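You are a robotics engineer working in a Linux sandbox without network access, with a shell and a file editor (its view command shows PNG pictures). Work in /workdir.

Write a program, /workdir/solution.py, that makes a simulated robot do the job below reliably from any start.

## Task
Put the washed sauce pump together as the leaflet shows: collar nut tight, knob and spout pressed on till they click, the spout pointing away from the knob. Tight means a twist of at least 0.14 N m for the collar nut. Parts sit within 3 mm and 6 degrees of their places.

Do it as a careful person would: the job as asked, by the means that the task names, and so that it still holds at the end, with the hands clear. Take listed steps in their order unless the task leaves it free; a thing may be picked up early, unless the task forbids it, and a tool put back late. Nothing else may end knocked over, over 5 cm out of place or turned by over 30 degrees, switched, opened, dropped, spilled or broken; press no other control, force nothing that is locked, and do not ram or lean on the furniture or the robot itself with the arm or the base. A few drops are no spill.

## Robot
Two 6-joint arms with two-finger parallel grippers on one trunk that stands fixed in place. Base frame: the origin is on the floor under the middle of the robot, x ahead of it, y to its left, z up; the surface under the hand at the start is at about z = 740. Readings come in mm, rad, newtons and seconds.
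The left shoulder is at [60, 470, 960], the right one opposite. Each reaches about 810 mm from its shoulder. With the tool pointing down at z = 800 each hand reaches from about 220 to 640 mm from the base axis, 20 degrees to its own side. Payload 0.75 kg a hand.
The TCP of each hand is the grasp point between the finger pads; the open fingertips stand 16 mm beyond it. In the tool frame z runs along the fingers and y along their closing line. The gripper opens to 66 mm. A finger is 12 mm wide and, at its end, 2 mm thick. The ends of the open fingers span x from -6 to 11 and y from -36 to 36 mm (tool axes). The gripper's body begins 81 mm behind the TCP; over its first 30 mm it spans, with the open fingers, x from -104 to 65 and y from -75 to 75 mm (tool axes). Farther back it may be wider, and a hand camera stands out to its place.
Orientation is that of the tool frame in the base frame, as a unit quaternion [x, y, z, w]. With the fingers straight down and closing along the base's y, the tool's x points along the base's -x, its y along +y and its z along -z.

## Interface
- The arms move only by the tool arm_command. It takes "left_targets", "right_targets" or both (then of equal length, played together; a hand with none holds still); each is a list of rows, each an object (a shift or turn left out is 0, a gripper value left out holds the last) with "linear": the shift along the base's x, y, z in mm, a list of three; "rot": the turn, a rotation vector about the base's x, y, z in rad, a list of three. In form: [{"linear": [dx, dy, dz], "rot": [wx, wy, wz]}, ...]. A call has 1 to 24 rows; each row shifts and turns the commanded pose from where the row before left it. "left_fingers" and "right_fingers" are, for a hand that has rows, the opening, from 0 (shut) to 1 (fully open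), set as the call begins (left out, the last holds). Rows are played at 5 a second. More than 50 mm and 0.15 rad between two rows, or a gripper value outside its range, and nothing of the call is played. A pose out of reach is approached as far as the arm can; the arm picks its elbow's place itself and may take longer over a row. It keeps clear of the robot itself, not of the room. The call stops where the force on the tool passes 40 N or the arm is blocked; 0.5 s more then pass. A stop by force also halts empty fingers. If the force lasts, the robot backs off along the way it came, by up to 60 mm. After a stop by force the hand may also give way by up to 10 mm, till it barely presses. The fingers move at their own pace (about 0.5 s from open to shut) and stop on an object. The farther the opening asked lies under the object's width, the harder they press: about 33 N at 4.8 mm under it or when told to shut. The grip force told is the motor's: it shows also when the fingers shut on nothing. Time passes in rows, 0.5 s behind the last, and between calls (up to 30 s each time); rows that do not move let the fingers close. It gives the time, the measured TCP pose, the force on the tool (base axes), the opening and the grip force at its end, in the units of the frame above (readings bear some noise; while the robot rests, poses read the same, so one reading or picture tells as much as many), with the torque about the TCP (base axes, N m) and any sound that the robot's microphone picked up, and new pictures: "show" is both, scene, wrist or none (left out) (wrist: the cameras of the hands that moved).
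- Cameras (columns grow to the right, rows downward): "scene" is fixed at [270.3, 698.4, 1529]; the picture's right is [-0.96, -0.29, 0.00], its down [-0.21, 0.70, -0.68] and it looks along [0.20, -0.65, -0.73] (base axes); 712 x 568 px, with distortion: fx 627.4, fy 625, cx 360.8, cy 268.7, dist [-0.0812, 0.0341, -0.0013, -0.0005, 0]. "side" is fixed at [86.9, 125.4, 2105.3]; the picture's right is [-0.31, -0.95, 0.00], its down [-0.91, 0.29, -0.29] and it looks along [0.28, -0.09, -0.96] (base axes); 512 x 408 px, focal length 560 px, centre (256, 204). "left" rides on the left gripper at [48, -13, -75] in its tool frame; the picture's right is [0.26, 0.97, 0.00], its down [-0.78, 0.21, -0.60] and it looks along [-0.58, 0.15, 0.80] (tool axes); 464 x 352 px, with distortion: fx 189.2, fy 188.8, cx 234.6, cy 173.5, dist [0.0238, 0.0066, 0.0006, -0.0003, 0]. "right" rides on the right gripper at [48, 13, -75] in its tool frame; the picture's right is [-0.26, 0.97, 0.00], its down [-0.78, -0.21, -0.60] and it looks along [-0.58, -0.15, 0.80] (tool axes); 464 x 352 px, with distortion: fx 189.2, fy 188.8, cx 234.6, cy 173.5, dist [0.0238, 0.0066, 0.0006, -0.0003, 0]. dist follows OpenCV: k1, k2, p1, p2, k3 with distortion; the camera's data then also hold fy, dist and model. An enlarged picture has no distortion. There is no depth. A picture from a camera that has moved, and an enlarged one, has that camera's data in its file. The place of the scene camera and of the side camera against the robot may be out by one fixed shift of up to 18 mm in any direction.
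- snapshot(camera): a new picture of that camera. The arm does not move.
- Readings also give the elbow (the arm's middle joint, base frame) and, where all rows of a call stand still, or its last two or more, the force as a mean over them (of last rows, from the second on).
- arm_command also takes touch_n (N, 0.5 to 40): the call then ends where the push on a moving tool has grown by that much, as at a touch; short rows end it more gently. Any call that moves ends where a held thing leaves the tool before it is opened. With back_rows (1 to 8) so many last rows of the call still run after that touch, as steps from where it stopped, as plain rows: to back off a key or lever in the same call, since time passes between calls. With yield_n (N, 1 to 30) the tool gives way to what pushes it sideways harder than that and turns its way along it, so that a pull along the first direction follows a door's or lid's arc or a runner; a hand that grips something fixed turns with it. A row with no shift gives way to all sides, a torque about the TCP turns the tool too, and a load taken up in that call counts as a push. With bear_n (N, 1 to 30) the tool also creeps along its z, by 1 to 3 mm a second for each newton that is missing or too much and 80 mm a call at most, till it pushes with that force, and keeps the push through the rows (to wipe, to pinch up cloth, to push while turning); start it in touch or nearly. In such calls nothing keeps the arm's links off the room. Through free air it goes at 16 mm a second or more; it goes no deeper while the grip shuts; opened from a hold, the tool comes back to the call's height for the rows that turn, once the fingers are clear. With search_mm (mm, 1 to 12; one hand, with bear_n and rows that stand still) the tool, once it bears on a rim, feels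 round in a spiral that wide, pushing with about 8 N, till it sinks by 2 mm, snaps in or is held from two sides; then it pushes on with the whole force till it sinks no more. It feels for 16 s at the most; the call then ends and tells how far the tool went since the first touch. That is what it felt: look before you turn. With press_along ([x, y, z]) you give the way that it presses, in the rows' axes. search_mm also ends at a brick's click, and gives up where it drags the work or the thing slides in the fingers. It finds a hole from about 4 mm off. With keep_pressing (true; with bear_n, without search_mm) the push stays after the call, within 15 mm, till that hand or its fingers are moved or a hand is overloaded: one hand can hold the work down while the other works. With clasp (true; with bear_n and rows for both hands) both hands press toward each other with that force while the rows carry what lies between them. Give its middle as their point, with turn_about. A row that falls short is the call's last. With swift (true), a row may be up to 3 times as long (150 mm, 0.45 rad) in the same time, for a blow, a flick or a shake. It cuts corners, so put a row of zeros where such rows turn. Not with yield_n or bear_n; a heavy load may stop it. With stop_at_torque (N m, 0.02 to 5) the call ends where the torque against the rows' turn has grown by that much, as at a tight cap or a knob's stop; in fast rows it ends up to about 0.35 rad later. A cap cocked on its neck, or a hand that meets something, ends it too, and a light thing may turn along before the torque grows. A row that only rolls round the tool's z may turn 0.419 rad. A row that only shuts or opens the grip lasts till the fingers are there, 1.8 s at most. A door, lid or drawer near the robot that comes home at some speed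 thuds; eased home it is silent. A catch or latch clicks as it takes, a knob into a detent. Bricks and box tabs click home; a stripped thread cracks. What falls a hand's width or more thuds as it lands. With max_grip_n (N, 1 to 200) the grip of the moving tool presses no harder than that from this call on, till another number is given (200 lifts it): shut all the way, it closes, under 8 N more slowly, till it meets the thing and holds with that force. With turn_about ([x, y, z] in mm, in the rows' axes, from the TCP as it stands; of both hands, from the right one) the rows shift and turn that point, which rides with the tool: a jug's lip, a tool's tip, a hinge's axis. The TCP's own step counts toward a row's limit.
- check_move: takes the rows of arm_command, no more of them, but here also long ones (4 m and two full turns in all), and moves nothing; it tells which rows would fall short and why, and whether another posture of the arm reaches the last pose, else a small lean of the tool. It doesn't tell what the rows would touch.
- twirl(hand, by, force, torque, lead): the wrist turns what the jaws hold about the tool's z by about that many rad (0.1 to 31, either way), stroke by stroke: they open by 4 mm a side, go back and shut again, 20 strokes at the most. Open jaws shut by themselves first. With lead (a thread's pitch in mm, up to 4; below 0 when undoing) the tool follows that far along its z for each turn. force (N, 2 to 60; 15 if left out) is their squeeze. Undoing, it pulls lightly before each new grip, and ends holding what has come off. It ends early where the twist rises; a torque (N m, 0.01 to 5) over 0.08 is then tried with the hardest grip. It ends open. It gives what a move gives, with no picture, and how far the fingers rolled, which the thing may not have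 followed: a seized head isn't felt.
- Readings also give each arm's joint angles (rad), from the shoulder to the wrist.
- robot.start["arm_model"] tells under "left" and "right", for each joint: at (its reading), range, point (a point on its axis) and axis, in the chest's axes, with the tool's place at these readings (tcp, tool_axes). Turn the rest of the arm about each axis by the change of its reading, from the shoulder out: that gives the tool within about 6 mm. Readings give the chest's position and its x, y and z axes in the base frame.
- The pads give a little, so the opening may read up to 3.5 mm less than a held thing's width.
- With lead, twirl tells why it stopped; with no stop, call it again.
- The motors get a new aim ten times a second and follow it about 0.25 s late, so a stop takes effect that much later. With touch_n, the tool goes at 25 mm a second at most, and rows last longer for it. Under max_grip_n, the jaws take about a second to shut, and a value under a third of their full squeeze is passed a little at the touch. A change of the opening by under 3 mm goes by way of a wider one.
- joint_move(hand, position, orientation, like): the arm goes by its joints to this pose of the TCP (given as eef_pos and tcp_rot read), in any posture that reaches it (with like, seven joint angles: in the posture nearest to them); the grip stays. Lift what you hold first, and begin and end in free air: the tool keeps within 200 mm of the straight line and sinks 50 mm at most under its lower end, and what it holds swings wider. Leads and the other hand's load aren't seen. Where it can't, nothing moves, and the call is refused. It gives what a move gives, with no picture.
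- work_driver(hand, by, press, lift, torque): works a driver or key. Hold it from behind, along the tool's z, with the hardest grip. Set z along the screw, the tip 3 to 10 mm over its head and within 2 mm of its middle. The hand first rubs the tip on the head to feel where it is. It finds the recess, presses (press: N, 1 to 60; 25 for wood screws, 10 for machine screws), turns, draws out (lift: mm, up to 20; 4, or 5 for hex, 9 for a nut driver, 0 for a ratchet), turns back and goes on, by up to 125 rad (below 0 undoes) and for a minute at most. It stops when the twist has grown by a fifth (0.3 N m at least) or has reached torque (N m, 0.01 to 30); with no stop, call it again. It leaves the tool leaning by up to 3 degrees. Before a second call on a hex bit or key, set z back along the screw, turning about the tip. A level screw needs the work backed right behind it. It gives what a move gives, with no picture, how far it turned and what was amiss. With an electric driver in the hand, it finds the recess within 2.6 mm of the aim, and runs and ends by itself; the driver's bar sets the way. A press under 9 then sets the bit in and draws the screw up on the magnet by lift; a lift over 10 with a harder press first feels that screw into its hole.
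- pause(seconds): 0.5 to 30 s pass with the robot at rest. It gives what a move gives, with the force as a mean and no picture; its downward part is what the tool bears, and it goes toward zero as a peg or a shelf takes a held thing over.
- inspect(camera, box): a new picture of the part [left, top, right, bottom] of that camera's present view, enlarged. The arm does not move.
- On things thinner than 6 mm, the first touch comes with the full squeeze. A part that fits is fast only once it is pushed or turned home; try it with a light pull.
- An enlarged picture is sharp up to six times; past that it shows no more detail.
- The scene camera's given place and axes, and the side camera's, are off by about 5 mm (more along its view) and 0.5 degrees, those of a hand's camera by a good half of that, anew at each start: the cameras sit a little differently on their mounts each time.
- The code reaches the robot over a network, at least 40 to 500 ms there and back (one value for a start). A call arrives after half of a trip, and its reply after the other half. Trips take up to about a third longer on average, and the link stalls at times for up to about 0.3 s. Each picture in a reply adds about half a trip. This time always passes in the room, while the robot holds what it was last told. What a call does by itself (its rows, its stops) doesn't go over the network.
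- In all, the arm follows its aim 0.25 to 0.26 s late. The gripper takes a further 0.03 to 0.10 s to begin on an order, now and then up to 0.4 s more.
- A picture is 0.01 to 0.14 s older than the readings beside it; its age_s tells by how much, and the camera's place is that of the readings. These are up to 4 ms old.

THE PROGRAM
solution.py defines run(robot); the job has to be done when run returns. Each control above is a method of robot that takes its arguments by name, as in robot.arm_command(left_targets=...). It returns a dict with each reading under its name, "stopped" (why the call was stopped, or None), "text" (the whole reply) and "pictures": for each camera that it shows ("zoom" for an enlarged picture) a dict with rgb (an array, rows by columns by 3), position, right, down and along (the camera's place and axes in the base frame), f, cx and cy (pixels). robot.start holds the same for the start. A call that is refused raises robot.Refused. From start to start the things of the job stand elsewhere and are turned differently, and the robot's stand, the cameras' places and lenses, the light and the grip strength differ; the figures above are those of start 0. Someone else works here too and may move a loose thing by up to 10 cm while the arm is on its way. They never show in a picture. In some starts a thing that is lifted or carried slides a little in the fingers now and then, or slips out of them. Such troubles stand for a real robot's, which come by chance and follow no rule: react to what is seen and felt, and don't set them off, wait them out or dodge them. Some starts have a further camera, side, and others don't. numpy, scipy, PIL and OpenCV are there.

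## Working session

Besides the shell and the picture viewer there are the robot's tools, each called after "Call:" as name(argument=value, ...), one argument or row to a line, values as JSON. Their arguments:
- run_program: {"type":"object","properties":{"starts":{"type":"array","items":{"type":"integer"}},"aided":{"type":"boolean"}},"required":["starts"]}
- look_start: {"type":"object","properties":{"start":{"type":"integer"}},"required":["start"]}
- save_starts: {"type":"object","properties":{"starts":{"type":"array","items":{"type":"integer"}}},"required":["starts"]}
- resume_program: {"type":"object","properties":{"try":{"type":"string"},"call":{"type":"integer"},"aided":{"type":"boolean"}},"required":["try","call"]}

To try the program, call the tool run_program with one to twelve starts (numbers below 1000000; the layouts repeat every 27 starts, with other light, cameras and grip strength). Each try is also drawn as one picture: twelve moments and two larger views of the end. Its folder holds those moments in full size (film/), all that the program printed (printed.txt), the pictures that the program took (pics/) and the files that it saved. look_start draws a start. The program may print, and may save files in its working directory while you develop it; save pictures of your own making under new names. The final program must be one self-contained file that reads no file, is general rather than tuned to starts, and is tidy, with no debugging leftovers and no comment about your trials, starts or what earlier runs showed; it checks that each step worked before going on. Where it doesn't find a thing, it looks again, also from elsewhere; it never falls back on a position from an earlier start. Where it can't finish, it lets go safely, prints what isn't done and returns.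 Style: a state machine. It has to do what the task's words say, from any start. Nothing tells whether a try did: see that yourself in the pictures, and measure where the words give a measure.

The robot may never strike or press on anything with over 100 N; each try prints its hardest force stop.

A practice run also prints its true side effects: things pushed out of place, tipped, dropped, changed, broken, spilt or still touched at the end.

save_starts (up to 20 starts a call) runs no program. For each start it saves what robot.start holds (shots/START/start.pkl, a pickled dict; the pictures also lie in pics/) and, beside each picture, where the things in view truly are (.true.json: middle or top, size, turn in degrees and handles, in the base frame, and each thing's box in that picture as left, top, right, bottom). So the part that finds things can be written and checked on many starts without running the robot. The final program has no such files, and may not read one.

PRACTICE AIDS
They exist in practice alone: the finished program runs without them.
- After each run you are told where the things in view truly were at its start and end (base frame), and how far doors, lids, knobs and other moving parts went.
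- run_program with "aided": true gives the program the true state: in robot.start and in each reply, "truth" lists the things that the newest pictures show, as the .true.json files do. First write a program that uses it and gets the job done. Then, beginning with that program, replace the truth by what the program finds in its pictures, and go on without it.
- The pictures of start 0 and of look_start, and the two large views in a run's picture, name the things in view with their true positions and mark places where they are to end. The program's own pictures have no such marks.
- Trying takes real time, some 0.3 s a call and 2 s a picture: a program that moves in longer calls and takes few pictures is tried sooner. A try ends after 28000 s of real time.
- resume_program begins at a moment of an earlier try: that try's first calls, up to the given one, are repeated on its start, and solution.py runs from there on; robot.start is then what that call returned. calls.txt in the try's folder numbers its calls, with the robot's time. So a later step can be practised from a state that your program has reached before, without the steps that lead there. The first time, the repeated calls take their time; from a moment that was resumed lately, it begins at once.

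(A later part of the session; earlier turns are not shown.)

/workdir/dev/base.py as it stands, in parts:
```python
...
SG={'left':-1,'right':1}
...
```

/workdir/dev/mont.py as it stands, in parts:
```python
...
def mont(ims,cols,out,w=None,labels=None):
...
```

Call:
run_program(
  starts=[2,32],
  aided=true,
)

```text
start 2: the program ran to its end; ended at 268 s after 130 calls; force stops 0; side effects: none; picture: runs/006_start2/film.png
truly, at the start (base frame, mm): pump body middle [577.0, -174.0, 808.0], turned 25.0 degrees; jar lid middle [535.0, 307.0, 768.0], turned -74.0 degrees; valve ball middle [390.0, -42.0, 766.0], turned 90.0 degrees; valve ball middle [390.0, -95.0, 766.0], turned 90.0 degrees; pump spring middle [350.0, 54.0, 774.0], turned 142.0 degrees; pump plunger middle [309.0, -15.0, 787.0], turned 157.0 degrees; portion ring middle [472.0, -222.0, 758.0], turned -150.0 degrees; portion ring middle [425.0, -168.0, 758.0], turned -93.0 degrees; collar nut middle [310.0, 190.0, 754.0], turned -157.0 degrees; plunger knob middle [410.0, 183.0, 764.0], turned -119.0 degrees; pump spout middle [464.0, -77.0, 764.0], turned -30.0 degrees; sauce jar middle [525.0, 50.0, 799.0], turned -90.0 degrees; draining board middle [475.0, 50.0, 757.0], turned -90.0 degrees; folded teal t-shirt middle [478.0, -514.0, 769.0], turned -89.0 degrees; folded teal t-shirt middle [495.0, -509.0, 749.0], turned -91.0 degrees
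truly, at the end (base frame, mm): pump body middle [577.0, -174.0, 808.0], turned 25.0 degrees; jar lid middle [535.0, 307.0, 768.0], turned -74.0 degrees; valve ball middle [390.0, -42.0, 766.0], turned 90.0 degrees; valve ball middle [390.0, -95.0, 766.0], turned 90.0 degrees; pump spring middle [350.0, 54.0, 774.0], turned 142.0 degrees; pump plunger middle [309.0, -15.0, 787.0], turned 157.0 degrees; portion ring middle [472.0, -222.0, 758.0], turned -150.0 degrees; portion ring middle [425.0, -168.0, 758.0], turned -93.0 degrees; collar nut middle [310.0, 190.0, 754.0], turned -157.0 degrees; plunger knob middle [410.0, 183.0, 764.0], turned -119.0 degrees; pump spout middle [464.0, -77.0, 764.0], turned -30.0 degrees; red napkin middle [386.0, 506.0, 765.0], its own corners [[406.0, 493.0, 743.0], [313.0, 586.0, 743.0], [307.0, 543.0, 743.0], [382.0, 458.0, 743.0]], 24% lying open; folded teal t-shirt middle [478.0, -514.0, 769.0], turned -89.0 degrees; folded teal t-shirt middle [495.0, -509.0, 749.0], turned -91.0 degrees

start 32: the program ran to its end; ended at 275 s after 126 calls; force stops 0; side effects: none; picture: runs/006_start32/film.png
truly, at the start (base frame, mm): pump body middle [577.0, -229.0, 808.0], turned -73.0 degrees; jar lid middle [593.0, 206.0, 768.0], turned 28.0 degrees; valve ball middle [390.0, -92.0, 766.0], turned 90.0 degrees; valve ball middle [390.0, -145.0, 766.0], turned 90.0 degrees; pump spring middle [444.0, 345.0, 764.0], turned 80.0 degrees; pump plunger middle [352.0, 100.0, 799.0], turned -128.0 degrees; portion ring middle [443.0, 291.0, 758.0], turned 80.0 degrees; portion ring middle [346.0, -204.0, 758.0], turned 127.0 degrees; collar nut middle [298.0, 39.0, 754.0], turned -121.0 degrees; plunger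 knob middle [341.0, 195.0, 763.0], turned 123.0 degrees; pump spout middle [471.0, -229.0, 764.0], turned 145.0 degrees; sauce jar middle [525.0, 0.0, 799.0], turned -90.0 degrees; draining board middle [475.0, 0.0, 757.0], turned -90.0 degrees; red napkin middle [386.0, 456.0, 765.0], its own corners [[406.0, 443.0, 743.0], [313.0, 536.0, 743.0], [307.0, 493.0, 743.0], [381.0, 409.0, 743.0]], 24% lying open
truly, at the end (base frame, mm): pump body middle [577.0, -229.0, 808.0], turned -73.0 degrees; jar lid middle [593.0, 206.0, 768.0], turned 28.0 degrees; valve ball middle [390.0, -92.0, 766.0], turned 90.0 degrees; valve ball middle [390.0, -145.0, 766.0], turned 90.0 degrees; pump spring middle [444.0, 345.0, 764.0], turned 80.0 degrees; pump plunger middle [352.0, 100.0, 799.0], turned -128.0 degrees; portion ring middle [443.0, 291.0, 758.0], turned 80.0 degrees; portion ring middle [346.0, -204.0, 758.0], turned 127.0 degrees; collar nut middle [298.0, 39.0, 754.0], turned -121.0 degrees; plunger knob middle [341.0, 195.0, 763.0], turned 123.0 degrees; pump spout middle [471.0, -229.0, 764.0], turned 145.0 degrees; red napkin middle [386.0, 456.0, 765.0], its own corners [[406.0, 443.0, 743.0], [313.0, 536.0, 743.0], [307.0, 493.0, 743.0], [381.0, 409.0, 743.0]], 24% lying open; folded teal t-shirt middle [478.0, -564.0, 769.0], turned -89.0 degrees; folded teal t-shirt middle [495.0, -559.0, 749.0], turned -91.0 degrees; blue glass cloth middle [541.0, 583.0, 765.0], its own corners [[471.0, 584.0, 745.0], [510.0, 521.0, 743.0], [594.0, 532.0, 743.0], [527.0, 605.0, 743.0]], 23% lying open
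```

```bash
cd /workdir; ls runs; for d in $(ls -d runs/* | tail -2); do cat $d/log.txt | tr -s ' ' | cut -c1-150; ls -l --time-style=full-iso $d/log.txt; done
```

```text
002_start0
003_start0
005_start2
006_start2
006_start32
park [ 311.5 443.7 1115.5] [-14. 13. -32. 24. 29. -17.]
park [ 311.4 -443.2 1113.6] [ -7. 4. -19. 17. 13. -7.]
31.843287229537964
lid [-13. -21. 36. 19. -9. -10.] None [-0.09 -0.37 -0.21]
lid [-15. -1. -1. 44. 19. -51.] None [-0.29 -0.14 -0.12]
spring [-13. -17. 26. 23. -5. -10.] None [ 0.21 -0.58 0.51]
spring [-20. 0. -1. 54. 15. -59.] None [ 0.65 -0.32 0.17]
plunger [-17. -19. 39. 23. -16. -5.] None [ 0.13 -0.01 0.02]
plunger [-17. 5. -4. 40. 16. -42.] None [-0.66 -0.26 0.38]
nut [ -9. -18. 14. 23. 4. -19.] None [-0.16 0.04 -0.31]
nut [-27. -15. -11. 65. 38. -75.] None [-0.23 0.33 -0.14]
knob [ -8. -18. 24. 21. -1. -16.] None [0.29 0.13 0.23]
knob [-19. -4. -8. 54. 29. -65.] None [ 0.2 0.19 -0.29]
band left 1 [-17. -14. 12. 21. 12. -22.]
band left -1 [-10. 10. -4. 28. 13. -17.]
band left 1 [-17. -16. 15. 21. 10. -19.]
band left -1 [ -6. 7. -4. 26. 15. -17.]
band left 1 [-13. -8. 19. 81. 6. -85.]
band left -1 [ -11. 22. 0. 114. 15. -110.]
band left 1 [-13. -8. 23. 77. 4. -82.]
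band left -1 [ -8. 20. 5. 105. 11. -99.]
body [ 2. 4. -13. -33. 54. 28.] None [0.23 0.06 0.72]
body [ 0. 13. 3. 17. -3. -12.] None [ 0.43 -0.4 0.73]
body [ 0. -8. 23. 42. 4. -42.] None [-0.3 0. -0.01]
ball [-10. -15. 39. 14. -14. -5.] None [-0.31 -0.28 0.25]
ball [-12. 6. 5. 31. 1. -37.] None [ 0.23 -0.32 -0.34]
ball [ -1. -12. 29. 12. -14. -7.] None [ 0.45 -0.43 -0.28]
ball [ -9. 2. 3. 33. 7. -37.] None [-0.4 -0.04 -0.36]
ring [ -4. -14. 28. 16. -9. -10.] None [-0.34 0.1 0.36]
ring [-13. 5. -4. 30. 10. -31.] None [-0.08 -0.4 -0.37]
ring [-12. -14. 29. 14. -12. -9.] None [ 0.07 -0.32 -0.41]
ring [-14. -1. 1. 33. 4. -42.] None [-0.01 -0.2 0.21]
no spout -10
spout [-13. -16. 27. 28. -5. -24.] None [-0.05 -0.46 -0.29]
band right 1 [-12. -16. 20. 12. -2. -17.]
band right -1 [-3. 9. 1. 16. -1. -5.]
band right 1 [-10. -19. 27. 10. -9. -19.]
band right -1 [ -5. 9. 3. 17. -1. -12.]
band right 1 [-11. -6. 25. 53. -8. -58.]
band right -1 [ -3. 25. 5. 58. -4. -54.]
band right 1 [-10. -6. 28. 51. -13. -58.]
band right -1 [ -3. 22. 5. 58. -3. -52.]
245.00109386444092
-rw-r--r-- 1 agent agent 2256 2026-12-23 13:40:43.553386933 +0000 runs/006_start2/log.txt
park [ 311.9 442.3 1111.5] [ -6. 11. -17. 19. 13. -5.]
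park [ 312.3 -442.6 1114.4] [ -7. 15. -29. 21. 24. -3.]
33.56525206565857
no lid -10
lid [-10. -3. 8. 26. 9. -26.] None [ 0.3 0.36 -0.47]
spring [ -3. -20. 29. 21. -6. -19.] None [-0.29 0.17 -0.29]
spring [-13. -9. -2. 52. 21. -63.] None [-0.49 -0.15 -0. ]
plunger [-13. -10. 24. 19. -5. -23.] None [-0.53 0.21 -0.05]
plunger [ -8. 3. -0. 35. 10. -45.] None [-0.3 0.31 -0.58]
ring [ -1. -13. 23. 17. -5. -24.] None [0.4 0.07 0.26]
ring [ -4. -2. -1. 44. 14. -52.] None [-0.71 0.07 -0.53]
nut [ -8. -4. 19. 14. -4. -16.] None [-0.1 0.11 -0.4 ]
nut [ -7. 8. -0. 35. 7. -40.] None [ 0.09 0.43 -0.39]
knob [ 2. -13. 21. 12. -7. -21.] None [-0.26 -0.06 -0.19]
knob [ -9. -12. -1. 44. 19. -54.] None [0.42 0.07 0.47]
band left 1 [-10. -9. 20. 14. -6. -20.]
band left -1 [ 0. 14. -2. 21. 12. -10.]
band left 1 [-10. -11. 24. 14. -8. -24.]
band left -1 [ -3. 12. 5. 19. 6. -13.]
band left 1 [ -6. -4. 21. 56. -1. -65.]
band left -1 [ 1. 25. 7. 63. -3. -59.]
band left 1 [ -6. -1. 23. 51. -8. -59.]
band left -1 [ -3. 27. 9. 86. -6. -82.]
body [ 7. 3. -12. -45. 50. 47.] None [ 0.21 -0.26 -0.04]
body [ -5. 15. -5. 30. 12. -24.] None [-0.43 -0.43 -0.45]
body [ -8. -8. 16. 58. 12. -59.] None [-0.48 0.36 0. ]
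ball [ -8. -14. 23. 17. -5. -14.] None [-0.34 0.16 0.47]
ball [-12. 2. -1. 44. 12. -52.] None [-0.17 -0.19 -0.75]
ball [ -1. -14. 18. 16. -2. -14.] None [-0.31 0.3 0.48]
ball [-15. -2. -6. 51. 23. -61.] None [ 0.32 -0.22 0.37]
ring [ -7. -11. 13. 19. 2. -23.] None [ 0.12 -0.08 -0.28]
ring [-23. -13. -14. 49. 36. -68.] None [ 0.19 -0.19 0.36]
spout [ -6. -11. 15. 17. -0. -23.] None [0.43 0.39 0.74]
spout [-13. -0. -8. 40. 20. -47.] None [-0.13 0.05 0.2 ]
band right 1 [-19. -18. 15. 14. 6. -34.]
band right -1 [ -5. 5. -2. 19. 13. -13.]
band right 1 [-17. -11. 8. 17. 8. -34.]
band right -1 [ -6. 7. 1. 24. 6. -17.]
band right 1 [ -16. -4. 23. 88. -6. -106.]
band right -1 [ -6. 18. 4. 62. 4. -61.]
band right 1 [ -16. -3. 21. 81. -6. -101.]
band right -1 [ -6. 22. 0. 74. 6. -75.]
240.07087802886963
-rw-r--r-- 1 agent agent 2264 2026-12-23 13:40:38.677387152 +0000 runs/006_start32/log.txt
```

```bash
cd /workdir; cat > /tmp/t.py <<'E'
import sys;sys.path.insert(0,'dev')
from base import *;from mont import *
D=pickle.load(open('runs/006_start32/data.pkl','rb'))
L=[(i,d) for i,d in enumerate(D) if d['cam'] in SG and 'box' in d]
mont([d['rgb'][::-1,::-1,::-1] for i,d in L],5,'v/a.png',380,[f"{i} {d['tag']}" for i,d in L])
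L=[(i,d) for i,d in enumerate(D) if d['cam'] not in SG]
mont([d['rgb'][:,:,::-1] for i,d in L],7,'v/b.png',270,[f"{i} {d['tag']}" for i,d in L])
E
python3 /tmp/t.py
```

```text
(no output)
```

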